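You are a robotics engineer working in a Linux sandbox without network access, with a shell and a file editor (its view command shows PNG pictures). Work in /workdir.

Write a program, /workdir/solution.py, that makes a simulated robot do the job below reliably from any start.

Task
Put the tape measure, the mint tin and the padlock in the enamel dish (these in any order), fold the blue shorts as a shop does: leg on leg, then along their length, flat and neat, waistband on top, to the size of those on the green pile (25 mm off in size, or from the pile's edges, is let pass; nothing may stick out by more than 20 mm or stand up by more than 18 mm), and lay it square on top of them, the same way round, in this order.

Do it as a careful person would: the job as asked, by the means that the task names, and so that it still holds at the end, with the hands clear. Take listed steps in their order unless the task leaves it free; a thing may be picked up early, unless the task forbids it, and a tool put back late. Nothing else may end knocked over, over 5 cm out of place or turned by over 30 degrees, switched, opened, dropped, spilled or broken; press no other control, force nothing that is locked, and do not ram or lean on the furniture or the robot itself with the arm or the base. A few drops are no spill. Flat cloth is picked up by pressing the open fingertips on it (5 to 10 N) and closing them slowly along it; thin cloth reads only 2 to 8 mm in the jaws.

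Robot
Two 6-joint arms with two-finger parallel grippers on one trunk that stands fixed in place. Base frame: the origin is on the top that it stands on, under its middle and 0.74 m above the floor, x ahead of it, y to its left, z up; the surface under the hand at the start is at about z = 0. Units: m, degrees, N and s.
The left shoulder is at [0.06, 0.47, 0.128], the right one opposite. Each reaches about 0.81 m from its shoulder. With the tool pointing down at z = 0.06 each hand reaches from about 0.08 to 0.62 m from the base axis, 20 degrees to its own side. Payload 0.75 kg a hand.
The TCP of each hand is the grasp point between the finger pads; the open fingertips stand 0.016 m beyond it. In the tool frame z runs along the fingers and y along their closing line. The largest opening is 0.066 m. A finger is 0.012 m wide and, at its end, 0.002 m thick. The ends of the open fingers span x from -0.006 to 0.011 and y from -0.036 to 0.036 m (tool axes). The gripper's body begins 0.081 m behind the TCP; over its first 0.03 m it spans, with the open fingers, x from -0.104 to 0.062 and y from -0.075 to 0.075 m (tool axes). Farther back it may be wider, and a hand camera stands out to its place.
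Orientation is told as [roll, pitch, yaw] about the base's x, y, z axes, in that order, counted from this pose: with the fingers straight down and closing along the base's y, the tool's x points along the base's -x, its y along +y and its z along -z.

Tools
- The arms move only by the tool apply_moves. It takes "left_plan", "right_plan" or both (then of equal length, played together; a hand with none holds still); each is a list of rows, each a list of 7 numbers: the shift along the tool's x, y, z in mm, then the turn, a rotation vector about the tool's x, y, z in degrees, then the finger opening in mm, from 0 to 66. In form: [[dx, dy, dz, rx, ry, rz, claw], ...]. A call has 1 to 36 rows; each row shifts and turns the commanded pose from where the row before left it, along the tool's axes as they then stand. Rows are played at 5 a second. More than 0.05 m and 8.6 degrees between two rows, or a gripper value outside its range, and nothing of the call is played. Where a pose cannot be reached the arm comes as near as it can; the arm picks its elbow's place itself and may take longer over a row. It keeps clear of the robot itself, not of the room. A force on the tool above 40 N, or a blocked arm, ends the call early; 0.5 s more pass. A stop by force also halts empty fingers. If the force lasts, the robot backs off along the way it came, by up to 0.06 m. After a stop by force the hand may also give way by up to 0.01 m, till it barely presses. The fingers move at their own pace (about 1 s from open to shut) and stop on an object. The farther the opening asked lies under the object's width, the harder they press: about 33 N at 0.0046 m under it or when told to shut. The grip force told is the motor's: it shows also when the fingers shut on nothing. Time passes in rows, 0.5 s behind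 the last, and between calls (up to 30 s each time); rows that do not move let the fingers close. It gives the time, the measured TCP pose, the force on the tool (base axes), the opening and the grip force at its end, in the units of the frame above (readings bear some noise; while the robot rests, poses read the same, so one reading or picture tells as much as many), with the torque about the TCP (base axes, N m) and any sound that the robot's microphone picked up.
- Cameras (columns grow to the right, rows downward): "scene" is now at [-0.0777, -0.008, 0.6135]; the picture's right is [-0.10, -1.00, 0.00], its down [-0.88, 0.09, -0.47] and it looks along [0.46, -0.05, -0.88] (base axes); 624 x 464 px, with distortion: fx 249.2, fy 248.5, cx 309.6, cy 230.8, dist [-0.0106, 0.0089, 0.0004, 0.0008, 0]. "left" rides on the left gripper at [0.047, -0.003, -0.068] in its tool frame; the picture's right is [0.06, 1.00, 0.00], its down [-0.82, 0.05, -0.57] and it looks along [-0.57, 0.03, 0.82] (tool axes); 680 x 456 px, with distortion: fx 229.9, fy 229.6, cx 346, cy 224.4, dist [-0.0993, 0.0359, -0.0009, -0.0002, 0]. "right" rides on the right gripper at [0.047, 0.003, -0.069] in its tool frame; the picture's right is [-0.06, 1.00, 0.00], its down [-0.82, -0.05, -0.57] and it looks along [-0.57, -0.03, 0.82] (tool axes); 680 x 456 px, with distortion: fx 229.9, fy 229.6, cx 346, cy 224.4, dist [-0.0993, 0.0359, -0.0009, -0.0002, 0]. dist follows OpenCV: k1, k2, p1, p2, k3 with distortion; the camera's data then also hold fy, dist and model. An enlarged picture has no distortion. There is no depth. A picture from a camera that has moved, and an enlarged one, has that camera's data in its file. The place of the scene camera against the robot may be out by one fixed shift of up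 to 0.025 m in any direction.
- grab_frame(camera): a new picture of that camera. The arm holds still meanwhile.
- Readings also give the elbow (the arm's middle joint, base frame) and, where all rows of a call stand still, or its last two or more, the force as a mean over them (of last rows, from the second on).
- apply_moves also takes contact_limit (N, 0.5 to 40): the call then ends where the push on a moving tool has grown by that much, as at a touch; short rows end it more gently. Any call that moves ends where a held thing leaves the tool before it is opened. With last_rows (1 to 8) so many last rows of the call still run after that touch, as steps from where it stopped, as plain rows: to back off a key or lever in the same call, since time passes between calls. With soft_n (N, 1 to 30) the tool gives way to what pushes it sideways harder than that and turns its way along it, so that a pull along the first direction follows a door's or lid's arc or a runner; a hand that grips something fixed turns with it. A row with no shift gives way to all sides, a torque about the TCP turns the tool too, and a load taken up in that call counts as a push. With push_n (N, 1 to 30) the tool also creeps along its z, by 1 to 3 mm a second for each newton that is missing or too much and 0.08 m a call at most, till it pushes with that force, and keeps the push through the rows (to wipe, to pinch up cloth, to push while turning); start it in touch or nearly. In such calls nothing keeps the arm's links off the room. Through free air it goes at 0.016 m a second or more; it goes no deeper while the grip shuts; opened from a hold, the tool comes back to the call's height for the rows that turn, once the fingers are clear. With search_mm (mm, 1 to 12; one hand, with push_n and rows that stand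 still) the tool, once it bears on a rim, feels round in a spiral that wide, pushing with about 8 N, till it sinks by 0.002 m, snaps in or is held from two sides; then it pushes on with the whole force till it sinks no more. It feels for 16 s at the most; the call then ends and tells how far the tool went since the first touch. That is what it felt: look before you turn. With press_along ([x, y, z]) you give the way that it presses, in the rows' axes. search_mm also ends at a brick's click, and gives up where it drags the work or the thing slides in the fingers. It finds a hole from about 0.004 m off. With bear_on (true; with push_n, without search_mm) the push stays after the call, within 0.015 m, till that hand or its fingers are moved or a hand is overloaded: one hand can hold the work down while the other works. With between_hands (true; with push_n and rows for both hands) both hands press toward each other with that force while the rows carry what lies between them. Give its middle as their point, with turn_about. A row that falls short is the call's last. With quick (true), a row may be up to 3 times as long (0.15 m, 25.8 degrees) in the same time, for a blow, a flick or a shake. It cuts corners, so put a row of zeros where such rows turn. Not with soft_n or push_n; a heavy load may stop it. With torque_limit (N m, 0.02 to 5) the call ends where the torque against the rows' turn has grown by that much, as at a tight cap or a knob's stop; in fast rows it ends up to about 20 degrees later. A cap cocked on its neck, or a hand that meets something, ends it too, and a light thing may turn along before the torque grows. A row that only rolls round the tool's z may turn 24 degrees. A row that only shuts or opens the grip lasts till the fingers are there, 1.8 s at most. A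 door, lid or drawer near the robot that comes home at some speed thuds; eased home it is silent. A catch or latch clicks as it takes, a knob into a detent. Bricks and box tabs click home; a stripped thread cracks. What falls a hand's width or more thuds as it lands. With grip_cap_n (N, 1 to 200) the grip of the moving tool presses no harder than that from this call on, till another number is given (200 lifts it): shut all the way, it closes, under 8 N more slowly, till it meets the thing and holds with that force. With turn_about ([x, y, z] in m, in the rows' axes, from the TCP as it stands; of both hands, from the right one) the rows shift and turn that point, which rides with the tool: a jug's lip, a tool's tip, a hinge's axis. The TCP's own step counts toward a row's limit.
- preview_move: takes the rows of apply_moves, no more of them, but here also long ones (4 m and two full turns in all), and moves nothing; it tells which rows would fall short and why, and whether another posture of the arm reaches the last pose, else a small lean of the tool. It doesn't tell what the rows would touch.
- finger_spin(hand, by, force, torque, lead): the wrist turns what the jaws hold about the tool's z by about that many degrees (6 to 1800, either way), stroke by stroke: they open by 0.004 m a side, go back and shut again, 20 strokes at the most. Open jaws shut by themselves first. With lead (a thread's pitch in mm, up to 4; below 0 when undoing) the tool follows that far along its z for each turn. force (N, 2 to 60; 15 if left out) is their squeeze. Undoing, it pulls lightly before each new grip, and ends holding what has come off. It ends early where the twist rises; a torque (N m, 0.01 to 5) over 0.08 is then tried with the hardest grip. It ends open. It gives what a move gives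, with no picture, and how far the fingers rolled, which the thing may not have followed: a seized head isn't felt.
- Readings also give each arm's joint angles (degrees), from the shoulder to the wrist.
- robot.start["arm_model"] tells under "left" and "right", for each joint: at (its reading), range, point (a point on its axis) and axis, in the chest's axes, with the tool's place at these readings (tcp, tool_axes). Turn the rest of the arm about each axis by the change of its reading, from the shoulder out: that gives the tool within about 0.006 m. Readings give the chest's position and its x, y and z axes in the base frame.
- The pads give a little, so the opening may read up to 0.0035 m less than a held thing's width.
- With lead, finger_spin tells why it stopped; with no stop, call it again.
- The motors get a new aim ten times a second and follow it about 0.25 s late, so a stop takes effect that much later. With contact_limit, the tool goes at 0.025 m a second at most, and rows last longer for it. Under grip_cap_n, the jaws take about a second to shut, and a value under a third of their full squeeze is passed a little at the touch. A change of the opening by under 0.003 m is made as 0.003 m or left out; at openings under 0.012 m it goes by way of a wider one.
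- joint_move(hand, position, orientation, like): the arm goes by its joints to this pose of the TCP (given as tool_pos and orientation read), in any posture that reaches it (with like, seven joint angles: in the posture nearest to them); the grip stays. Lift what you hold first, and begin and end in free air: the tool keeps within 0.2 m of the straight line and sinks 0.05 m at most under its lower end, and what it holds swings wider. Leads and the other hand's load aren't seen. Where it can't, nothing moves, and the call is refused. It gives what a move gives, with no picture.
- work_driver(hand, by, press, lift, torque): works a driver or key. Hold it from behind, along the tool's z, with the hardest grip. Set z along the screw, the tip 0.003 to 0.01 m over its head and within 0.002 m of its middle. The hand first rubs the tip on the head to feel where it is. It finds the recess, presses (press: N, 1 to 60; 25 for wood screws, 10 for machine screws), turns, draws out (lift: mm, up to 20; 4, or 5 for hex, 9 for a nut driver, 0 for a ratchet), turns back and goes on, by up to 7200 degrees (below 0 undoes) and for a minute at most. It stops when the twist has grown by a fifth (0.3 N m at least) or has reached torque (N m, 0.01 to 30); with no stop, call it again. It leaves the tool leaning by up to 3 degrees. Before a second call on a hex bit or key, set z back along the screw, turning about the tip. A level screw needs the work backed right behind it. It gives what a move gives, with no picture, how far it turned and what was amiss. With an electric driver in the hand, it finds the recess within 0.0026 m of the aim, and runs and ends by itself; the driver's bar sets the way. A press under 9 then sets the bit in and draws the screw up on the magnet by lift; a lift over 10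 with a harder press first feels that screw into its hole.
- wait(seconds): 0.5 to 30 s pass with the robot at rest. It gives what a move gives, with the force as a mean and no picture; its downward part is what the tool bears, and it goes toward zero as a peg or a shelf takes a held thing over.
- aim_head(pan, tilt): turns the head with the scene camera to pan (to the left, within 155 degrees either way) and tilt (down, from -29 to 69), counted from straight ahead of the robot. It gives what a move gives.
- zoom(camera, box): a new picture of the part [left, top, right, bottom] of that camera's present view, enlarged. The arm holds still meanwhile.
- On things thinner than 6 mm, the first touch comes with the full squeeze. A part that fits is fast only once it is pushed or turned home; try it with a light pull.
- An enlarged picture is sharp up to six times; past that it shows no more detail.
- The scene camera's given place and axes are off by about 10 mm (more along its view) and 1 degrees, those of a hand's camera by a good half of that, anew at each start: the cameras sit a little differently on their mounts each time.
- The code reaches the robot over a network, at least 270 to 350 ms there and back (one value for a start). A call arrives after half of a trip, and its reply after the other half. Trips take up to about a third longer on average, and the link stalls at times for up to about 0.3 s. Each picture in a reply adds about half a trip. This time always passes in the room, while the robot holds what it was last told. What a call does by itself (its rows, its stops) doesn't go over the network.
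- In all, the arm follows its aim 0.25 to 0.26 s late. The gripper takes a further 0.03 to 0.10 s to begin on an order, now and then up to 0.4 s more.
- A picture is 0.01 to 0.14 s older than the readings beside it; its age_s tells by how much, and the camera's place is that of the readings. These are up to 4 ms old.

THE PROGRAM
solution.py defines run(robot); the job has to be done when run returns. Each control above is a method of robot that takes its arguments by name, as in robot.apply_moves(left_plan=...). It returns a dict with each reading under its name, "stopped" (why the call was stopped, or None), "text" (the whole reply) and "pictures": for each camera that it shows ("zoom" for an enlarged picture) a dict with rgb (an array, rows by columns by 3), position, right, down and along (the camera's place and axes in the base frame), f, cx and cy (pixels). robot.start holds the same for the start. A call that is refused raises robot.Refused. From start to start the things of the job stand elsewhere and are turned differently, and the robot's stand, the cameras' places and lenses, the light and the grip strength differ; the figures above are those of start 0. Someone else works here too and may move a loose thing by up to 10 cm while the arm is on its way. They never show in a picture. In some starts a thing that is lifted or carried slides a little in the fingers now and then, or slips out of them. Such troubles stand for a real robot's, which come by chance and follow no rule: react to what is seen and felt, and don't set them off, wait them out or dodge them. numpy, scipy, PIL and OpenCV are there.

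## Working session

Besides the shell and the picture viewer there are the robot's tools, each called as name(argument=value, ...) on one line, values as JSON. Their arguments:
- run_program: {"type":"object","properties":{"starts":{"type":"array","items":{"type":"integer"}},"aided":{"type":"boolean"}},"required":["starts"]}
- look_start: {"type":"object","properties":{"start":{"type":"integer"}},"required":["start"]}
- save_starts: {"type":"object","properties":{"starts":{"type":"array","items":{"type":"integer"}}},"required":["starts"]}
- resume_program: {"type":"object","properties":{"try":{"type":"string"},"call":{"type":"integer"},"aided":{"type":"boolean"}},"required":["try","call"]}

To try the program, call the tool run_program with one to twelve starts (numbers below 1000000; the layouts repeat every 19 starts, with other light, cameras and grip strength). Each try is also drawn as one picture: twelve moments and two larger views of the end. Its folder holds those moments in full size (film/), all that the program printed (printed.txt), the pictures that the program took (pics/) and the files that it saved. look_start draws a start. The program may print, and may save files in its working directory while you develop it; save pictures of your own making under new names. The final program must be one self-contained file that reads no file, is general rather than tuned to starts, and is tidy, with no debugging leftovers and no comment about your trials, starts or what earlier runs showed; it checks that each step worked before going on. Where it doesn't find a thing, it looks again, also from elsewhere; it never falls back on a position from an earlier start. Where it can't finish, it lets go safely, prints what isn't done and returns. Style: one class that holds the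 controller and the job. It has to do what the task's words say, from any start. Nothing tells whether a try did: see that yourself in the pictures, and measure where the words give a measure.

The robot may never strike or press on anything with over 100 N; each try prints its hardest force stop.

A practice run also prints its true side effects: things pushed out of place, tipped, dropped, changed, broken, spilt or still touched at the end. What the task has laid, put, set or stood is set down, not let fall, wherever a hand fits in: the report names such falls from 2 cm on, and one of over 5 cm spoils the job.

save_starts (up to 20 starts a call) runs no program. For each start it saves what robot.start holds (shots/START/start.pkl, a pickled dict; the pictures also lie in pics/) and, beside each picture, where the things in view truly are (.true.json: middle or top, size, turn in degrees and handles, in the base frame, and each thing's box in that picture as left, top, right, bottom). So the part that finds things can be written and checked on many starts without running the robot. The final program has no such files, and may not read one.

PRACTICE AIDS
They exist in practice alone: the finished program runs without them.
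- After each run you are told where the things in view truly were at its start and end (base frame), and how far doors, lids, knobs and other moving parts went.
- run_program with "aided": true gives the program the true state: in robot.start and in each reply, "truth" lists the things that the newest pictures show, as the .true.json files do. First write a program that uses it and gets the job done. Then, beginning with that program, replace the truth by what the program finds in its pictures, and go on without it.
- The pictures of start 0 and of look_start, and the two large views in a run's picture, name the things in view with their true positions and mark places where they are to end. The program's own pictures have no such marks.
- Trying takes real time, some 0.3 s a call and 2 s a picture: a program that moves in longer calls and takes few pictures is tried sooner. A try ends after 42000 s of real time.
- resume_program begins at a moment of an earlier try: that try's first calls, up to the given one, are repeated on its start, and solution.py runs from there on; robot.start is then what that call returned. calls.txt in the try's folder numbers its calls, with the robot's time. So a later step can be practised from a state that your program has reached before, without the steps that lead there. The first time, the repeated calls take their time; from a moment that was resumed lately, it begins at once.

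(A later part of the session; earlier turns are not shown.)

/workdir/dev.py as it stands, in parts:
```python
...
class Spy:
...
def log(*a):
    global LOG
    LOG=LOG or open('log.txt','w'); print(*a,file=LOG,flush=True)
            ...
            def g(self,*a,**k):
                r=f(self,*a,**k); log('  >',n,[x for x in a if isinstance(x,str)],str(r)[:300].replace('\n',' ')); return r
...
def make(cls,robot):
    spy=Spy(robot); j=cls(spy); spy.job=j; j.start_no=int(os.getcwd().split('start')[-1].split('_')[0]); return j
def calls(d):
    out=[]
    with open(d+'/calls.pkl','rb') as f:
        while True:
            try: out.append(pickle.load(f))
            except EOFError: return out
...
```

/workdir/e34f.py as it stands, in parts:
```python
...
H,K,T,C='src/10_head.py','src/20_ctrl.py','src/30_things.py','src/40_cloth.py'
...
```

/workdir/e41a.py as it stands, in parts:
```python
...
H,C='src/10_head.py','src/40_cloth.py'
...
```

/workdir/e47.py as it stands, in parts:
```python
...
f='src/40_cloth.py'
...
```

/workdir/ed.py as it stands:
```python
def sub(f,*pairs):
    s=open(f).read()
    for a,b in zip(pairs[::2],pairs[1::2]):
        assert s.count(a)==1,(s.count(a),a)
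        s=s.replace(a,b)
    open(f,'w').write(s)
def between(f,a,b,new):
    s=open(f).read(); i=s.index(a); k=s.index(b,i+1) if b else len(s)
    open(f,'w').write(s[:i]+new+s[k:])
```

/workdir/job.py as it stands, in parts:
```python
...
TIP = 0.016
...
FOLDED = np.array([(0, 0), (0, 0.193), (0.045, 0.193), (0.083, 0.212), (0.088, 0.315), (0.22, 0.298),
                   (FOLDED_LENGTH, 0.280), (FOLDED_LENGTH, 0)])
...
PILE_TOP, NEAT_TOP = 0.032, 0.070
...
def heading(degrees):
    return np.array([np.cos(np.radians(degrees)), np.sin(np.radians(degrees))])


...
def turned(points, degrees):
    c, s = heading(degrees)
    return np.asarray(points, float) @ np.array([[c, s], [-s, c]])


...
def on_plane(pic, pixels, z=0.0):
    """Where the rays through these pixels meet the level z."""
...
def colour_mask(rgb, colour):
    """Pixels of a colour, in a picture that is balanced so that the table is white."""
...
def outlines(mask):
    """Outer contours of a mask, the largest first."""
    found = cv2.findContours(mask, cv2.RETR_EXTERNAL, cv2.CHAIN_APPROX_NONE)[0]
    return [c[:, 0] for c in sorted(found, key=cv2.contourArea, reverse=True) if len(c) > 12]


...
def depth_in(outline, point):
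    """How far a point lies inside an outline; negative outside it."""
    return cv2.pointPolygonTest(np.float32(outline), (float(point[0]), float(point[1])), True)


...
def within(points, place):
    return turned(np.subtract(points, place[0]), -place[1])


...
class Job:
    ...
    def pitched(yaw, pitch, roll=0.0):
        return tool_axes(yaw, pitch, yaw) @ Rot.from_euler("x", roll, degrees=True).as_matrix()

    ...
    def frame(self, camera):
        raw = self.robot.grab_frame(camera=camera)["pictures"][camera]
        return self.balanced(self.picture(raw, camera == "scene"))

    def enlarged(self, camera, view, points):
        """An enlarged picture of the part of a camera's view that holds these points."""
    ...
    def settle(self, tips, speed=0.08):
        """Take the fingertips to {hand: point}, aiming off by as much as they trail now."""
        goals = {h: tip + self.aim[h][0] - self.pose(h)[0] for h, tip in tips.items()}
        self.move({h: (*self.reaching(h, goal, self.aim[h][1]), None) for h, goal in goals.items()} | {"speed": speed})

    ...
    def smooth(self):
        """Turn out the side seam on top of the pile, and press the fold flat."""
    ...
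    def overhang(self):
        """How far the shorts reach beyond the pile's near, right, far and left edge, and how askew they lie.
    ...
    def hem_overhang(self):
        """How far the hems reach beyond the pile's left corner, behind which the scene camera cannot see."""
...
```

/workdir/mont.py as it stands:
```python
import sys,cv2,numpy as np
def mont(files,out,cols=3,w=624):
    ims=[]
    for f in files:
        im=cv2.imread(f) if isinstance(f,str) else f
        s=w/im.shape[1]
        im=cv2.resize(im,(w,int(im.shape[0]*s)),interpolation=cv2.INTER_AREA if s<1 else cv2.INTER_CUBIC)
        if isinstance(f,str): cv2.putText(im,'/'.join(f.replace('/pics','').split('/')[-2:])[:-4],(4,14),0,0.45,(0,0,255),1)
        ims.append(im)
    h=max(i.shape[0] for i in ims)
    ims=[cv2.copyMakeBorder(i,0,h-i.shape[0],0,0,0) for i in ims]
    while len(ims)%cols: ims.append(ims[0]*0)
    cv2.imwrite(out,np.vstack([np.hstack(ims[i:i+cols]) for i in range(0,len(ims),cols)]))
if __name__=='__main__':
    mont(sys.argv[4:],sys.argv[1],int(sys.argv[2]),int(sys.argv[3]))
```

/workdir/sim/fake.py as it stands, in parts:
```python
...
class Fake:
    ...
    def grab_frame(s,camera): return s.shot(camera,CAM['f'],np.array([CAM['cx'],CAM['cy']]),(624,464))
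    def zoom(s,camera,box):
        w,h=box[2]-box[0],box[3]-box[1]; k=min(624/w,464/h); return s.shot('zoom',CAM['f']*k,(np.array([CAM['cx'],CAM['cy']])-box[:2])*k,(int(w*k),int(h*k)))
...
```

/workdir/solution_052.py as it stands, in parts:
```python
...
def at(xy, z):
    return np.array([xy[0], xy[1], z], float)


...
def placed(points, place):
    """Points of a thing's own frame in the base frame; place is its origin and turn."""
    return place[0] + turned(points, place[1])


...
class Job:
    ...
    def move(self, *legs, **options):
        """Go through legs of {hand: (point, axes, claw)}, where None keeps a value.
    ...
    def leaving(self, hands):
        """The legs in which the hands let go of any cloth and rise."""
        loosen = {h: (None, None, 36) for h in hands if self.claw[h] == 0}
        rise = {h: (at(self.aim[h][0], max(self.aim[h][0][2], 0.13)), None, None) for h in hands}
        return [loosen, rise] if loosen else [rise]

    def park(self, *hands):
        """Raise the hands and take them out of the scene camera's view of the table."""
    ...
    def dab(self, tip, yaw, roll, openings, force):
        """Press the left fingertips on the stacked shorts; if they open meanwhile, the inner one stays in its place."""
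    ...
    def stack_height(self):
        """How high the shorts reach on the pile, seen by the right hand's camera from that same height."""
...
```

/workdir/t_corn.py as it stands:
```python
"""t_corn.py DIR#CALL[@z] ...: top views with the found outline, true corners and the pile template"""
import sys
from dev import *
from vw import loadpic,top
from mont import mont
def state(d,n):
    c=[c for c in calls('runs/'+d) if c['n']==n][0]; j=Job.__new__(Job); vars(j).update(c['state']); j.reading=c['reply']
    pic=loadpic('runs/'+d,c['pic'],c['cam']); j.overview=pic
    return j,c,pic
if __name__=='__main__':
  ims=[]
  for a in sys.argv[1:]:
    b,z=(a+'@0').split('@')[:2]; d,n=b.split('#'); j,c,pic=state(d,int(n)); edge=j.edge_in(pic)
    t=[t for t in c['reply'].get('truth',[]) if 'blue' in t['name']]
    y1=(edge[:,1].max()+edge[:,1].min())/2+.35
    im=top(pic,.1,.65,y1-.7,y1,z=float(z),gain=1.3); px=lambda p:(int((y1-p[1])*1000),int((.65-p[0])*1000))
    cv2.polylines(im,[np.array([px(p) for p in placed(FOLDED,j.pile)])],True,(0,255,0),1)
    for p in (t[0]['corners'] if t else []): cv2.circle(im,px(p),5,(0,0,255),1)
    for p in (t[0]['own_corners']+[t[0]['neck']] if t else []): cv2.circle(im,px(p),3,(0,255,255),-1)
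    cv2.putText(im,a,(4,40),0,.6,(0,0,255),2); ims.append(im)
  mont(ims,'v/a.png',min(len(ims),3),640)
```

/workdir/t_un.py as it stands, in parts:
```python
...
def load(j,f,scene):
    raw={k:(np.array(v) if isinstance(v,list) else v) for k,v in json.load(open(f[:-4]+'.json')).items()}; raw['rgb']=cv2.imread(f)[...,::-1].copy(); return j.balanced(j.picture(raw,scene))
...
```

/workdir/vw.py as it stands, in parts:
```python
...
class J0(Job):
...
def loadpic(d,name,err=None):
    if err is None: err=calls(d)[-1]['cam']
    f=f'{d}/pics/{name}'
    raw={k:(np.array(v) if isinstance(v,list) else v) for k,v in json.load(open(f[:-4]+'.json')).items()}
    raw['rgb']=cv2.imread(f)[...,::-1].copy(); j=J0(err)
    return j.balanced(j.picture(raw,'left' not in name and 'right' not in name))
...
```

View /workdir/v/side.png

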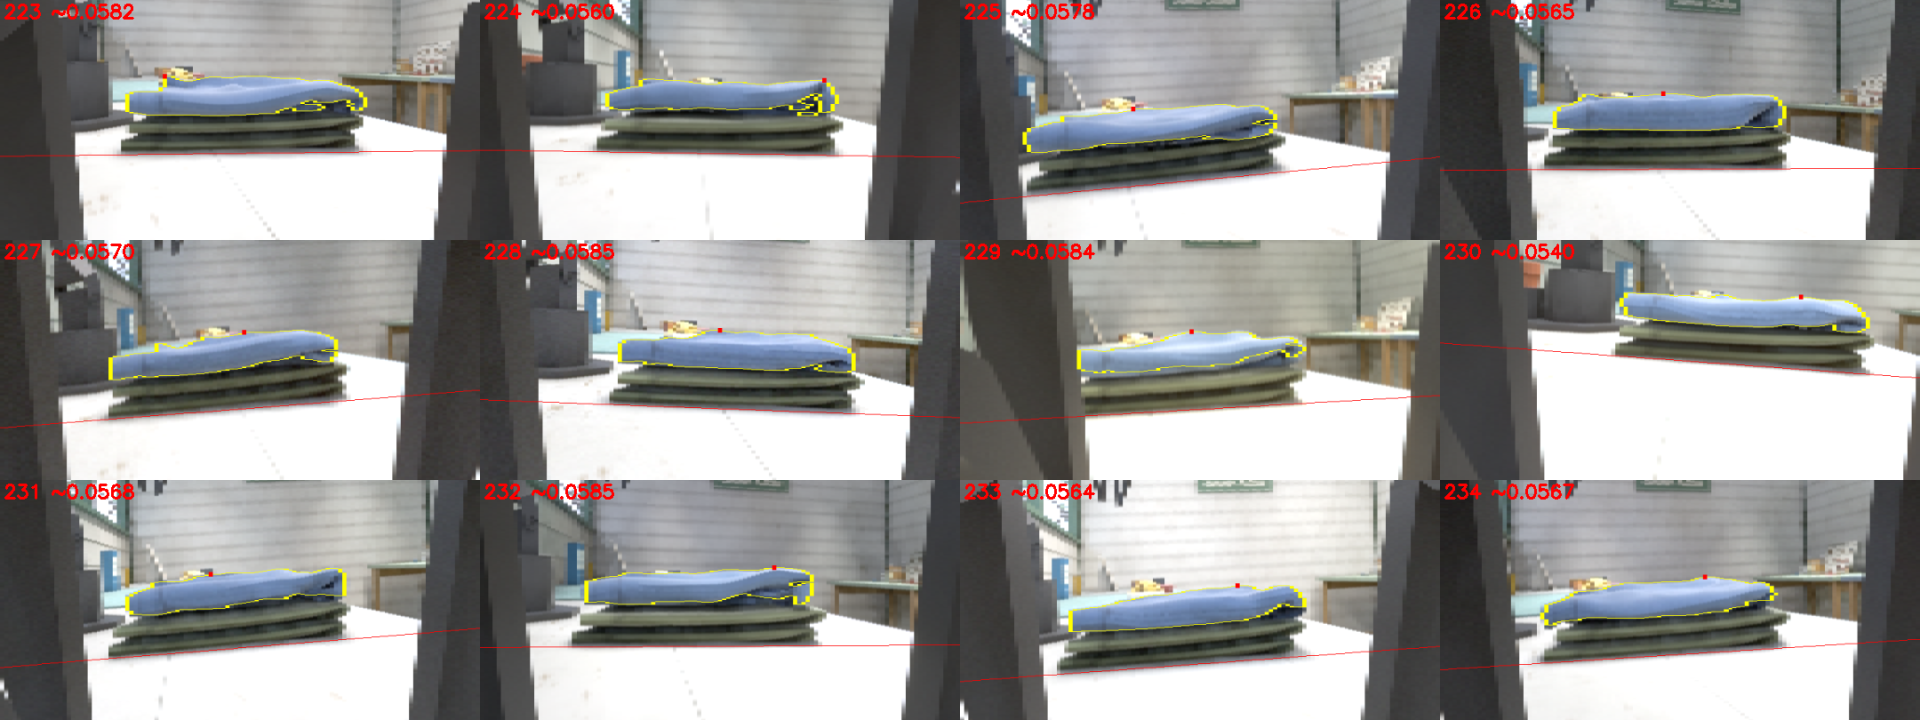

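```bash
cd /workdir && export OMP_NUM_THREADS=1; cat > t_last.py <<'E'
"""t_last.py RUN starts..: the program's last top view of the packet (check_pile)"""
import sys,glob,cv2
from mont import mont
ims=[]
for s in sys.argv[2:]:
    fs=sorted(glob.glob(f'runs/{sys.argv[1]}_start{s}/pics/*.png'),key=lambda f:int(f.split('/')[-1].split('_')[0])); k=max(i for i,f in enumerate(fs) if f.endswith('left.png'))
    im=cv2.imread(fs[k-1]); im=cv2.resize(im,(620,int(620*im.shape[0]/im.shape[1]))); cv2.putText(im,s,(4,30),0,1,(0,0,255),2); ims.append(im)
mont(ims,'v/a.png',4,490)
E
python3 t_last.py 052 223 224 225 226 227 228 229 230 231 232 233 234; python3 - <<'E'
import json,numpy as np
L=json.load(open('/workdir/layouts.json'))
for l in open('/workdir/ends052.txt'):
    s,*v=l.split(); v=np.array(v,float); h=L[str(int(s)%19)]['pile']
    print(s,'pile off %.0f mm %.0f deg'%(1000*np.hypot(v[15]-h[0],v[16]-h[1]),v[17]-90-h[2]),end=' | ')
E
```

```text
223 pile off 6 mm -2 deg | 224 pile off 7 mm 1 deg | 225 pile off 21 mm -6 deg | 226 pile off 28 mm 1 deg | 227 pile off 1 mm -7 deg | 228 pile off 17 mm 1 deg | 229 pile off 18 mm -5 deg | 230 pile off 11 mm -6 deg | 231 pile off 8 mm -4 deg | 232 pile off 4 mm 0 deg | 233 pile off 10 mm -5 deg | 234 pile off 16 mm -3 deg | 
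```

View /workdir/v/a.png

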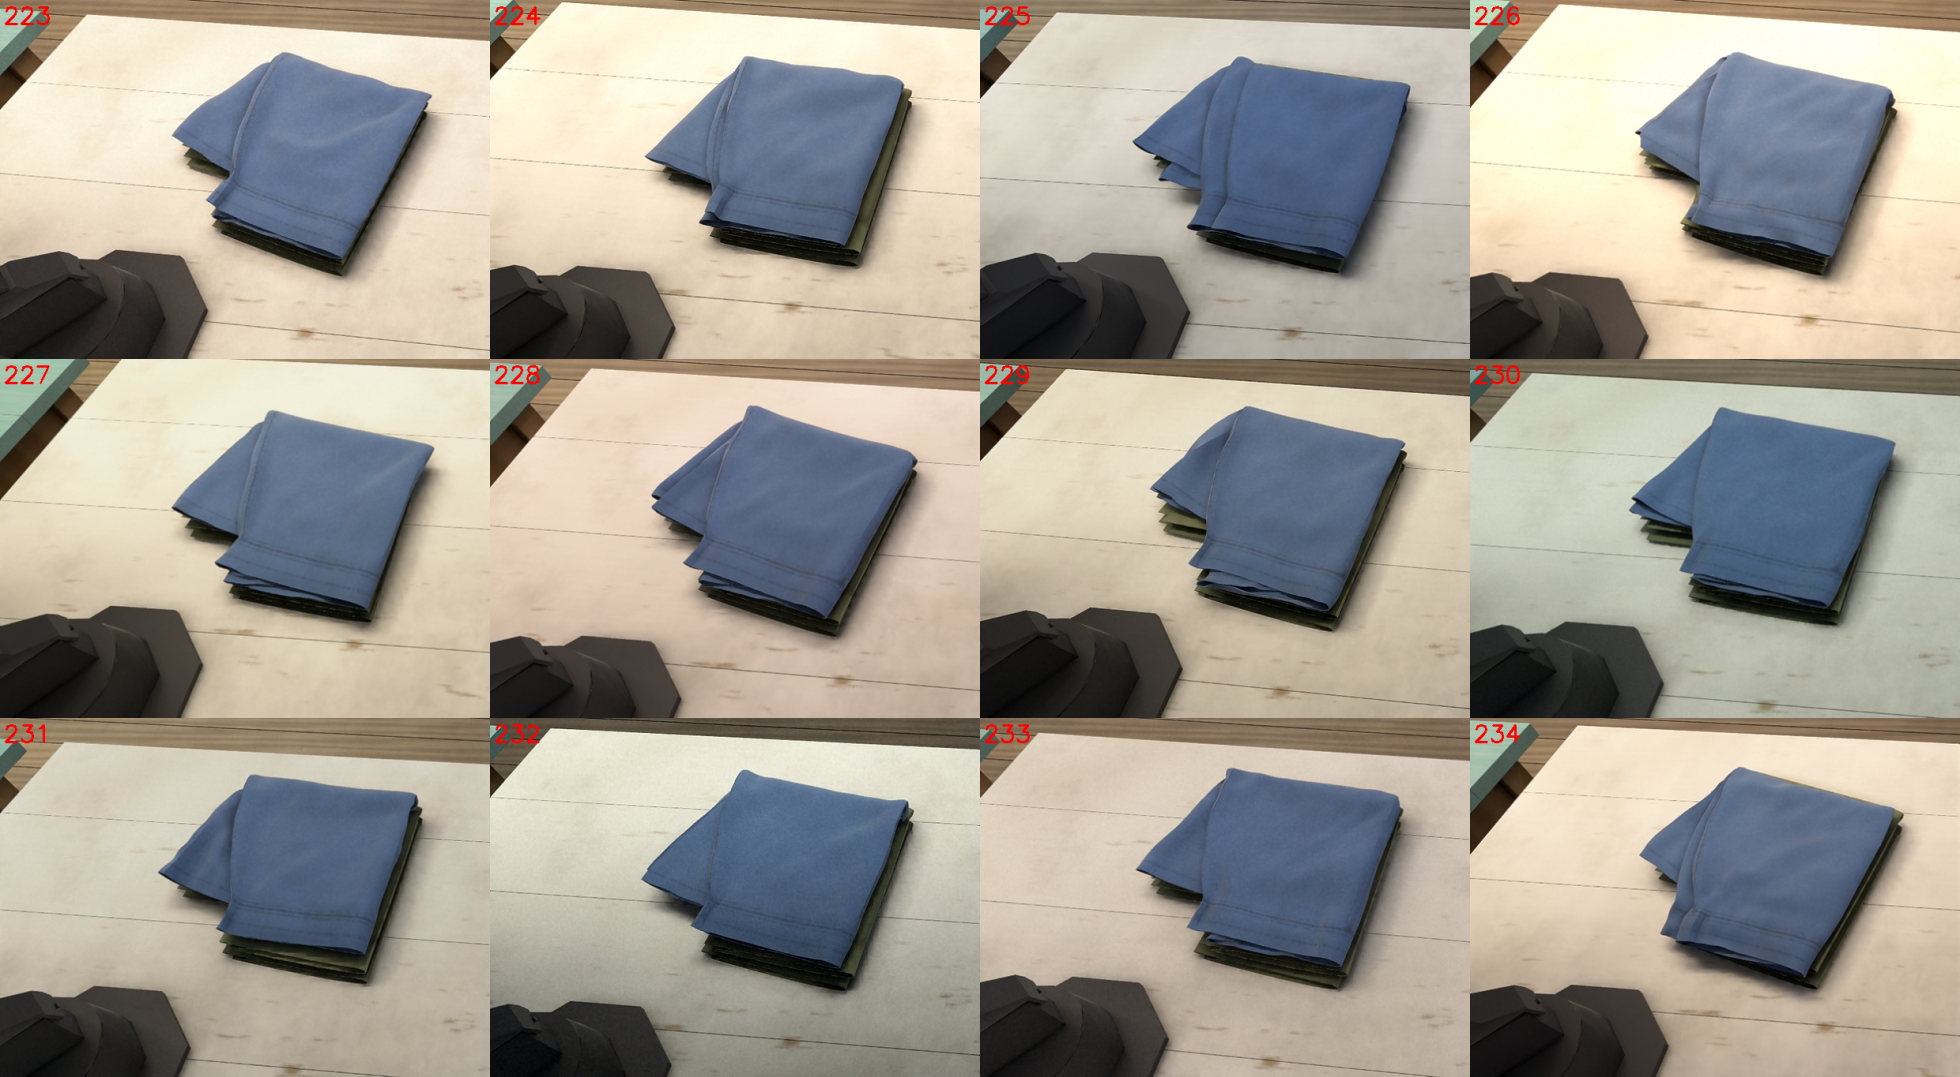

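```bash
cd /workdir && export OMP_NUM_THREADS=1; for s in 225 234; do tail -75 runs/052_start$s/calls.txt | awk '{printf "%s:%s ",$1,substr($4,1,2)}'; echo; ls runs/052_start$s/pics/*.png | xargs -n1 basename | sort -n | tail -28 | tr '\n' ' '; echo; done
```

```text
150:zo 151:ap 152:ap 153:ap 154:jo 155:zo 156:ap 157:ap 158:ap 159:jo 160:zo 161:gr 162:zo 163:ap 164:ap 165:ap 166:ap 167:ap 168:ap 169:ap 170:ap 171:ap 172:ap 173:ap 174:zo 175:ap 176:ap 177:ap 178:ap 179:ap 180:zo 181:ap 182:ap 183:ap 184:jo 185:jo 186:ap 187:ap 188:ap 189:ap 190:ap 191:ap 192:ap 193:ap 194:ap 195:ap 196:ap 197:ap 198:ap 199:jo 200:zo 201:ap 202:gr 203:zo 204:ap 205:jo 206:ap 207:ap 208:gr 209:zo 210:ap 211:jo 212:ap 213:jo 214:jo 215:zo 216:ap 217:ap 218:ap 219:jo 220:zo 221:zo 222:zo 223:zo 224:zo 
132_zoom.png 138_scene.png 151_zoom.png 152_scene.png 153_zoom.png 154_zoom.png 167_scene.png 168_zoom.png 177_scene.png 178_zoom.png 179_zoom.png 185_zoom.png 190_zoom.png 191_scene.png 192_zoom.png 205_zoom.png 212_zoom.png 234_zoom.png 236_left.png 237_zoom.png 243_right.png 244_zoom.png 250_zoom.png 256_zoom.png 257_zoom.png 258_zoom.png 259_zoom.png 260_zoom.png 
213:ap 214:jo 215:jo 216:gr 217:zo 218:zo 219:ap 220:ap 221:ap 222:ap 223:jo 224:zo 225:gr 226:zo 227:ap 228:ap 229:ap 230:ap 231:ap 232:ap 233:ap 234:ap 235:ap 236:ap 237:zo 238:ap 239:ap 240:ap 241:ap 242:ap 243:zo 244:ap 245:ap 246:ap 247:jo 248:jo 249:ap 250:ap 251:ap 252:ap 253:ap 254:ap 255:ap 256:ap 257:ap 258:ap 259:ap 260:ap 261:ap 262:jo 263:zo 264:ap 265:gr 266:zo 267:ap 268:jo 269:ap 270:ap 271:gr 272:zo 273:ap 274:jo 275:ap 276:jo 277:jo 278:zo 279:ap 280:ap 281:ap 282:jo 283:zo 284:zo 285:zo 286:zo 287:zo 
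209_scene.png 210_zoom.png 215_scene.png 227_zoom.png 228_scene.png 229_zoom.png 230_zoom.png 239_scene.png 240_zoom.png 248_scene.png 249_zoom.png 250_zoom.png 256_zoom.png 257_scene.png 258_zoom.png 270_zoom.png 276_zoom.png 298_zoom.png 300_left.png 301_zoom.png 306_right.png 307_zoom.png 314_zoom.png 319_zoom.png 320_zoom.png 321_zoom.png 322_zoom.png 323_zoom.png 
```

```bash
cd /workdir && export OMP_NUM_THREADS=1; cat > t_poly.py <<'E'
import sys,glob,re
from t_corn import *
from vw import J0
for d in sorted(sum([glob.glob(f'runs/{a}_*') for a in sys.argv[1:]],[])):
    L=open(d+'/log.txt').read(); C={c['n']:c for c in calls(d)}; out=[]
    for m in list(re.finditer(r'#(\d+) overhang.*\n== overhang (\w+)',L))[:3]:
        c=C[int(m[1])]; j=J0(c['cam']); vars(j).update(c['state']); pic=loadpic(d,c['pic'],c['cam'])
        sh=outlines(colour_mask(pic['rgb'],'blue'))[0]; low,high=(within(on_plane(pic,sh,PILE_TOP+z),j.pile) for z in (.006,.016))
        o=np.minimum(*[[-depth_in(FOLDED,p) for p in pts] for pts in (low,high)]); k=o.argmax()
        b=[t for t in c['reply']['truth'] if 'blue' in t['name']][0]; g=max([t for t in c['reply']['truth'] if 'green' in t['name']],key=lambda t:t['centre'][2])
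        P=(np.array(g['centre'][:2])-turned((.139,.1585),g['yaw']-90),g['yaw']-90); T=within(np.array(b['corners']+b['own_corners']+[b['neck']])[:,:2],P); to=[-depth_in(FOLDED,p) for p in T]
        out.append(f"{m[2][0]} {1000*o[k]:+.0f}@{1000*low[k,0]:.0f},{1000*low[k,1]:.0f} T{1000*max(to):+.0f} near {-1000*low[:,0].min():+.0f}/{-1000*T[:,0].min():+.0f} hem {1000*low[low[:,1]>.25,0].min():.0f}/{1000*T[4:6,0].min():.0f}")
    if out: print(d[14:],' | '.join(out))
E
python3 t_poly.py 041 044
```

```text
188 h +24@60,233 T+24 near -6/-2 hem 62/62 | f +24@60,236 T+24 near -7/-4 hem 62/62 | f +24@60,236 T+24 near -7/-4 hem 62/62
190 h +16@304,275 T+16 near +5/+9 hem 93/108 | f +6@293,267 T+16 near +5/+10 hem 92/107 | f +7@-7,18 T+17 near +7/+11 hem 91/106
191 h +11@298,33 T+5 near +3/+4 hem 87/90 | f +7@68,218 T+5 near +3/+4 hem 87/90 | f +8@69,219 T+5 near +3/+4 hem 87/90
192 h +20@121,342 T+21 near +5/+12 hem 91/97 | h +15@303,265 T+8 near +5/+8 hem 92/95 | f +13@300,273 T+9 near +6/+9 hem 92/95
193 h +19@65,229 T+10 near -1/-2 hem 70/77 | h +23@61,232 T+15 near -9/-6 hem 66/72 | f +23@61,232 T+15 near -15/-11 hem 66/72
194 h +21@63,235 T+13 near -8/-5 hem 65/74 | f +21@63,232 T+12 near -8/-4 hem 66/75 | f +22@63,240 T+12 near -8/-4 hem 65/75
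195 h +28@316,43 T+9 near -9/-14 hem 74/77 | f +17@305,40 T+9 near -9/-12 hem 75/77 | f +17@305,39 T+9 near -9/-12 hem 75/77
198 h +12@72,227 T+10 near -1/+10 hem 79/86 | f +12@71,228 T+10 near -1/+10 hem 78/85 | f +12@71,228 T+11 near +0/+11 hem 78/84
199 h +29@316,270 T+17 near -8/+4 hem 76/87 | h +25@312,275 T+11 near -13/-1 hem 69/86 | f +18@66,236 T+12 near -12/-1 hem 69/84
200 h +28@315,264 T+12 near +18/+12 hem 101/118 | h +36@324,269 T+15 near +4/+0 hem 108/122 | f +18@306,266 T+15 near +4/+0 hem 108/122
202 h +17@67,228 T+8 near -3/-4 hem 75/84 | f +17@67,229 T+7 near -3/-2 hem 74/83
203 h +21@287,312 T+20 near +12/+9 hem 74/91 | h +22@309,277 T+15 near +9/+3 hem 82/94 | f +18@306,275 T+17 near +9/+6 hem 83/94
204 h +24@60,233 T+15 near +0/-3 hem 68/71 | h +28@57,238 T+18 near -8/-6 hem 62/69 | f +29@56,237 T+18 near -8/-8 hem 60/69
205 h +21@62,231 T+11 near -2/-5 hem 66/79 | f +22@62,232 T+11 near -3/-4 hem 66/79
206 h +21@62,231 T+9 near -3/+6 hem 68/79 | f +20@64,232 T+9 near -3/+5 hem 70/78
208 h +9@33,-9 T+9 near +8/+1 hem 96/117 | h +13@300,261 T+4 near +4/-0 hem 96/113 | f +6@292,261 T+4 near +3/-1 hem 93/113
209 h +17@67,228 T+13 near -1/-3 hem 73/96 | h +16@68,228 T+7 near -4/-5 hem 76/97 | f +16@68,228 T+11 near -5/-5 hem 76/97
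210 h +13@300,272 T+16 near +1/+1 hem 91/105 | f +8@295,28 T+15 near +1/+2 hem 91/103
```

```bash
cd /workdir && for s in 223 228 229 232; do echo $s $(grep -n . runs/052_start$s/calls.txt | awk '{print $4}' | tr '\n' ' ' | python3 -c "
import sys
c=sys.stdin.read().split(); g=[i for i,x in enumerate(c) if x=='grab_frame']; k=g[-2]; print(c[k-3:k+1],'resume at',k-2)"); done
cat > lab14.py <<'E'
import sys; sys.path.insert(0,'/workdir')
from dev import *
class Lab(Job):
    def top(s,tag=''):
        T=s.robot.grab_frame(camera='scene')['truth']; b=[t for t in T if 'blue' in t['name']][0]; G=[t for t in T if 'green' in t['name']]
        if s.pile is None:
            g=max(G,key=lambda t:t['centre'][2]); s.pile=(np.array(g['centre'][:2])-turned((.139,.1585),g['yaw']-90),g['yaw']-90)
        own=(1000*within(np.array(b['own_corners']+[b['neck']])[:,:2],s.pile)).round().astype(int).tolist()
        print(tag,'top',b['top_z'],'mid z',b['centre'][2],own,[round(1000*p[2]) for p in b['own_corners']])
    def press(s,u,v,yaw=0,claw=30,n=8):
        s.dab(at(placed((u,v),s.pile),PILE_TOP+.020),s.pile[1]+yaw,0,(claw,claw),n)
    def up(s,tag): s.move(*s.leaving(['left'])); s.park('left'); s.top(tag)
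def go(robot,f):
    j=make(Lab,robot)
    try: j.top('start'); f(j)
    except Exception: print(traceback.format_exc()[-400:])
def e1(j):
    print('seen',j.stack_height())
    for u,v in [(.10,.215),(.15,.235),(.20,.25)]: j.press(u,v,-70,24,15)
    j.up('hip 15N'); print('seen',j.stack_height())
    for v in (.24,.19,.14,.09,.04): j.press(.235,v,0,24,15)
    j.up('loop 15N'); print('seen',j.stack_height())
E
cat > solution.py <<'E'
import sys; sys.path.insert(0,"/workdir")
from lab14 import *
def run(robot): go(robot,e1)
E
```

```text
223 ['joint_move', 'zoom', 'apply_moves', 'grab_frame'] resume at 215
228 ['joint_move', 'zoom', 'apply_moves', 'grab_frame'] resume at 210
229 ['joint_move', 'zoom', 'apply_moves', 'grab_frame'] resume at 216
232 ['joint_move', 'zoom', 'apply_moves', 'grab_frame'] resume at 170
```

```bash
cd /workdir && sed -n 199,204p runs/052_start229/calls.txt; python3 - <<'E'
from ed import *
sub('lab14.py',"def e1(j):\n    print('seen',j.stack_height())","def e1(j):\n    print('seen',j.stack_height()); j.smooth(); j.top('smooth'); print('seen',j.stack_height())")
E
```

```text
199 358.5 s apply_moves
200 359.8 s apply_moves
201 361.9 s joint_move
202 364.4 s joint_move
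203 368.0 s apply_moves
204 370.3 s apply_moves
```

resume_program(try="052_start229", call=202, aided=true)

```text
start 229: the program ran to its end; ended at 490 s after 64 calls; force stops 0; side effects: line pairs was pushed out of place; picture: runs/053_start229/film.png
truly, at the start (base frame, m): tape measure middle [0.492, -0.327, 0.01], turned -167.0 degrees; pocket dish top [0.327, -0.295, 0.004], turned -171.0 degrees; mint tin middle [0.533, -0.205, 0.009], turned 61.0 degrees; padlock middle [0.35, -0.138, 0.008], turned -84.0 degrees; blue shorts middle [0.358, 0.049, 0.029], its own corners (two of the hem, then the upper outer ends) [[0.432, -0.01, 0.008], [0.439, 0.107, 0.001], [0.283, 0.068, 0.002], [0.389, -0.045, 0.005]], the middle of its top edge [0.283, -0.038, 0.002], 20% lying open; enamel dish middle [0.327, -0.295, 0.013], turned -171.0 degrees
truly, at the end (base frame, m): tape measure middle [0.344, -0.261, 0.014], turned -174.0 degrees; pocket dish top [0.326, -0.295, 0.004], turned -171.0 degrees; mint tin middle [0.333, -0.337, 0.013], turned 6.0 degrees; padlock middle [0.297, -0.264, 0.012], turned 4.0 degrees; blue shorts middle [0.345, 0.312, 0.042], its own corners (two of the hem, then the upper outer ends) [[0.313, 0.476, 0.033], [0.323, 0.492, 0.045], [0.194, 0.359, 0.054], [0.211, 0.385, 0.05]], the middle of its top edge [0.177, 0.2, 0.054], 31% lying open; enamel dish middle [0.326, -0.295, 0.013], turned -171.0 degrees; folded green shorts middle [0.33, 0.333, 0.024], turned 82.0 degrees; folded green shorts middle [0.335, 0.337, 0.008], turned 81.0 degrees; clay flower pot middle [-0.16, 0.67, 0.05], turned 90.0 degrees
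start top 0.072 mid z 0.043 [[102, 299], [111, 315], [0, 165], [16, 188], [6, 5]] [33, 46, 55, 58]
seen 0.06896358310206605
smooth top 0.069 mid z 0.042 [[102, 299], [111, 315], [1, 165], [15, 195], [7, 6]] [33, 45, 54, 50]
seen 0.06585963455149507
hip 15N top 0.068 mid z 0.042 [[102, 299], [111, 316], [1, 165], [15, 194], [7, 6]] [33, 45, 54, 50]
seen 0.06650701078303667
loop 15N top 0.069 mid z 0.042 [[103, 298], [111, 315], [2, 165], [15, 194], [7, 6]] [33, 45, 54, 50]
seen 0.06616078665508762
```

```bash
cd /workdir; cat >> lab14.py <<'E'
def view(s,hand,u,v,z,yaw,pitch,win):
    tip=at(placed((u,v),s.pile),z); axes=s.pitched(s.pile[1]+yaw,pitch); p=tip-TIP*axes[:,2]
    s.move(*s.leaving([hand]),{hand:(at(p,.14),axes,66)},{hand:(p,None,None)}); s.settle({hand:tip})
    s.enlarged(hand,s.frame(hand),[at(placed(q,s.pile),h) for q in win for h in(0,.1)])
def e2(j):
    j.smooth(); j.top('smooth')
    view(j,'left',.14,.50,.02,-90,27,[(0,.25),(.3,.25)])
    view(j,'left',.02,.44,.05,-55,20,[(0,.18),(.3,.28)])
    j.park('left')
    view(j,'right',-.06,-.10,.03,50,27,[(0,.25),(.28,0)])
E
sed -i 's/e1)/e2)/' solution.py
```

```text
(no output)
```

resume_program(try="052_start229", call=202, aided=true)

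```text
start 229: the program ran to its end; ended at 423 s after 30 calls; force stops 0; side effects: line pairs was pushed out of place; picture: runs/054_start229/film.png
truly, at the start (base frame, m): tape measure middle [0.492, -0.327, 0.01], turned -167.0 degrees; pocket dish top [0.327, -0.295, 0.004], turned -171.0 degrees; mint tin middle [0.533, -0.205, 0.009], turned 61.0 degrees; padlock middle [0.35, -0.138, 0.008], turned -84.0 degrees; blue shorts middle [0.358, 0.049, 0.029], its own corners (two of the hem, then the upper outer ends) [[0.432, -0.01, 0.008], [0.439, 0.107, 0.001], [0.283, 0.068, 0.002], [0.389, -0.045, 0.005]], the middle of its top edge [0.283, -0.038, 0.002], 20% lying open; enamel dish middle [0.327, -0.295, 0.013], turned -171.0 degrees
truly, at the end (base frame, m): tape measure middle [0.344, -0.261, 0.014], turned -174.0 degrees; pocket dish top [0.326, -0.295, 0.004], turned -171.0 degrees; mint tin middle [0.333, -0.337, 0.013], turned 6.0 degrees; padlock middle [0.297, -0.264, 0.012], turned 4.0 degrees; blue shorts middle [0.344, 0.312, 0.042], its own corners (two of the hem, then the upper outer ends) [[0.312, 0.477, 0.033], [0.322, 0.492, 0.045], [0.193, 0.359, 0.054], [0.211, 0.386, 0.05]], the middle of its top edge [0.177, 0.2, 0.054], 31% lying open; folded green shorts middle [0.335, 0.337, 0.008], turned 81.0 degrees; folded green shorts middle [0.329, 0.333, 0.024], turned 82.0 degrees
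start top 0.072 mid z 0.043 [[102, 299], [111, 315], [0, 165], [16, 188], [6, 5]] [33, 46, 55, 58]
smooth top 0.069 mid z 0.042 [[102, 299], [110, 315], [1, 165], [15, 195], [7, 6]] [33, 45, 54, 50]
```

```bash
cd /workdir; p=runs/054_start229/pics; python3 mont.py v/a.png 2 900 $(ls $p/*zoom.png | tail -3) $(ls runs/053_start229/pics/*zoom.png | tail -1)
```

```text
(no output)
```

View /workdir/v/a.png

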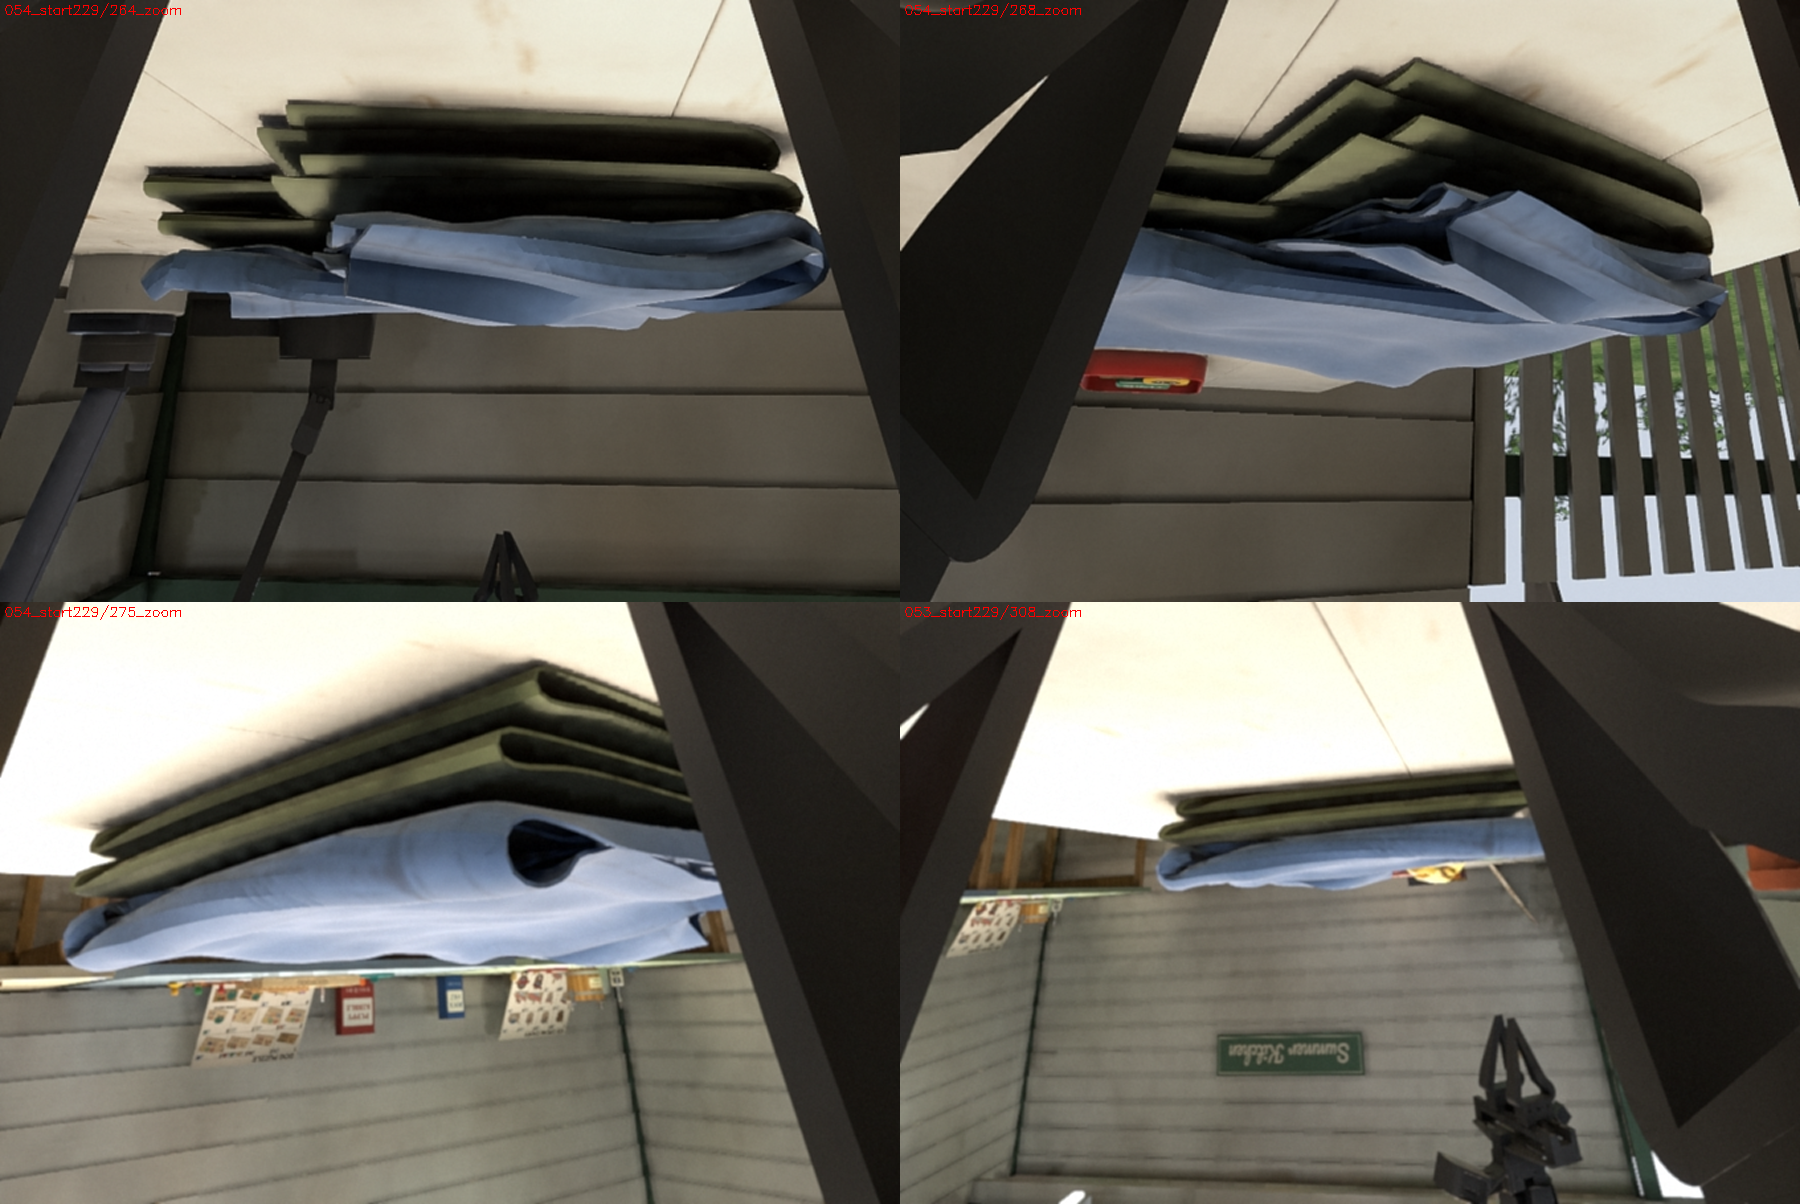

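```bash
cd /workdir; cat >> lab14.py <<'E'
def turn_out(s,u,v,back=.045,wide=66,n=3):
    out=s.pile[1]+100; s.dab(at(placed((u,v),s.pile)-back*heading(out),PILE_TOP+.014),out-90,-5,(0,wide),n)
def e3(j):
    j.smooth(); j.top('smooth')
    turn_out(j,.13,.285); j.up('leg .13')
    turn_out(j,.18,.28); j.up('leg .18')
    turn_out(j,.15,.235); j.up('hip .15')
    print('seen',j.stack_height(),j.hem_overhang())
    view(j,'left',.02,.44,.05,-55,20,[(0,.18),(.3,.28)])
E
sed -i 's/e2)/e3)/' solution.py; cat solution.py
```

```text
import sys; sys.path.insert(0,"/workdir")
from lab14 import *
def run(robot): go(robot,e3)
```

resume_program(try="052_start229", call=202, aided=true)

```text
start 229: the program ran to its end; ended at 455 s after 49 calls; force stops 0; side effects: line pairs was pushed out of place; picture: runs/055_start229/film.png
truly, at the start (base frame, m): tape measure middle [0.492, -0.327, 0.01], turned -167.0 degrees; pocket dish top [0.327, -0.295, 0.004], turned -171.0 degrees; mint tin middle [0.533, -0.205, 0.009], turned 61.0 degrees; padlock middle [0.35, -0.138, 0.008], turned -84.0 degrees; blue shorts middle [0.358, 0.049, 0.029], its own corners (two of the hem, then the upper outer ends) [[0.432, -0.01, 0.008], [0.439, 0.107, 0.001], [0.283, 0.068, 0.002], [0.389, -0.045, 0.005]], the middle of its top edge [0.283, -0.038, 0.002], 20% lying open; enamel dish middle [0.327, -0.295, 0.013], turned -171.0 degrees
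truly, at the end (base frame, m): tape measure middle [0.344, -0.261, 0.014], turned -174.0 degrees; pocket dish top [0.326, -0.295, 0.004], turned -171.0 degrees; mint tin middle [0.333, -0.337, 0.013], turned 6.0 degrees; padlock middle [0.297, -0.264, 0.012], turned 4.0 degrees; blue shorts middle [0.344, 0.313, 0.042], its own corners (two of the hem, then the upper outer ends) [[0.311, 0.477, 0.033], [0.322, 0.495, 0.038], [0.193, 0.359, 0.054], [0.211, 0.387, 0.05]], the middle of its top edge [0.177, 0.202, 0.054], 31% lying open; folded green shorts middle [0.335, 0.337, 0.008], turned 81.0 degrees; folded green shorts middle [0.329, 0.333, 0.024], turned 82.0 degrees; enamel dish middle [0.326, -0.295, 0.013], turned -171.0 degrees
start top 0.072 mid z 0.043 [[102, 299], [111, 315], [0, 165], [16, 188], [6, 5]] [33, 46, 55, 58]
smooth top 0.069 mid z 0.042 [[102, 299], [111, 315], [1, 165], [15, 195], [7, 6]] [33, 45, 54, 51]
leg .13 top 0.065 mid z 0.042 [[101, 299], [110, 318], [1, 165], [15, 194], [7, 6]] [33, 40, 54, 50]
leg .18 top 0.064 mid z 0.042 [[101, 299], [110, 318], [1, 165], [15, 195], [7, 7]] [33, 38, 54, 50]
hip .15 top 0.064 mid z 0.042 [[101, 299], [110, 318], [1, 165], [15, 196], [7, 8]] [33, 38, 54, 50]
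seen 0.0640102040816327 0.0106136297675119
```

```bash
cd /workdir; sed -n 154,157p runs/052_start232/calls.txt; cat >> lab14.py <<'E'
def e4(j):
    j.smooth(); j.top('smooth')
    turn_out(j,.13,.285); turn_out(j,.18,.28); j.up('legs')
    print('seen',j.stack_height(),j.hem_overhang())
    view(j,'left',.14,.50,.02,-90,27,[(0,.25),(.3,.25)])
    view(j,'left',.02,.44,.05,-55,20,[(0,.18),(.3,.28)])
    j.park('left')
    view(j,'right',-.06,-.10,.03,50,27,[(0,.25),(.28,0)])
E
sed -i 's/e3)/e4)/' solution.py
```

```text
154 260.8 s apply_moves
155 262.9 s joint_move
156 265.3 s joint_move
157 268.7 s apply_moves
```

resume_program(try="052_start232", call=156, aided=true)

```text
start 232: the program ran to its end; ended at 349 s after 49 calls; force stops 0; side effects: line pairs was pushed out of place; picture: runs/056_start232/film.png
truly, at the start (base frame, m): tape measure middle [0.58, -0.204, 0.01], turned -61.0 degrees; pocket dish top [0.31, -0.31, 0.004], turned 90.0 degrees; mint tin middle [0.331, -0.151, 0.009], turned -139.0 degrees; padlock middle [0.42, -0.421, 0.008], turned 83.0 degrees; blue shorts middle [0.412, 0.06, 0.029], its own corners (two of the hem, then the upper outer ends) [[0.494, 0.012, 0.008], [0.483, 0.129, 0.001], [0.335, 0.066, 0.002], [0.457, -0.028, 0.005]], the middle of its top edge [0.351, -0.038, 0.002], 20% lying open; folded green shorts middle [0.396, 0.553, 0.024], turned 77.0 degrees; folded green shorts middle [0.399, 0.554, 0.008], turned 75.0 degrees; enamel dish middle [0.31, -0.31, 0.013], turned 90.0 degrees
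truly, at the end (base frame, m): tape measure middle [0.279, -0.296, 0.014], turned -1.0 degrees; pocket dish top [0.307, -0.312, 0.004], turned 91.0 degrees; mint tin middle [0.351, -0.312, 0.013], turned -89.0 degrees; padlock middle [0.277, -0.338, 0.012], turned 88.0 degrees; blue shorts middle [0.373, 0.301, 0.043], its own corners (two of the hem, then the upper outer ends) [[0.323, 0.47, 0.038], [0.303, 0.466, 0.039], [0.254, 0.369, 0.038], [0.245, 0.378, 0.055]], the middle of its top edge [0.223, 0.202, 0.034], 29% lying open; folded green shorts middle [0.368, 0.325, 0.024], turned 83.0 degrees; folded green shorts middle [0.376, 0.328, 0.008], turned 81.0 degrees; enamel dish middle [0.307, -0.312, 0.013], turned 91.0 degrees
start top 0.068 mid z 0.043 [[77, 297], [58, 291], [21, 187], [10, 190], [10, 18]] [39, 40, 40, 62]
smooth top 0.067 mid z 0.043 [[77, 296], [58, 291], [20, 188], [10, 196], [10, 19]] [39, 40, 38, 55]
legs top 0.067 mid z 0.043 [[77, 297], [57, 291], [20, 188], [10, 196], [10, 19]] [38, 39, 38, 55]
seen 0.0682765578154121 -0.01525426725820389
```

```bash
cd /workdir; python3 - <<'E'
import glob,cv2
from mont import mont
fs=sorted(glob.glob('runs/056_start232/pics/*zoom.png'),key=lambda f:int(f.split('/')[-1].split('_')[0]))
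mont([cv2.imread(f)[::-1,::-1].copy() for f in [fs[-5]]+fs[-3:]],'v/a.png',2,700)
E
```

```text
(no output)
```

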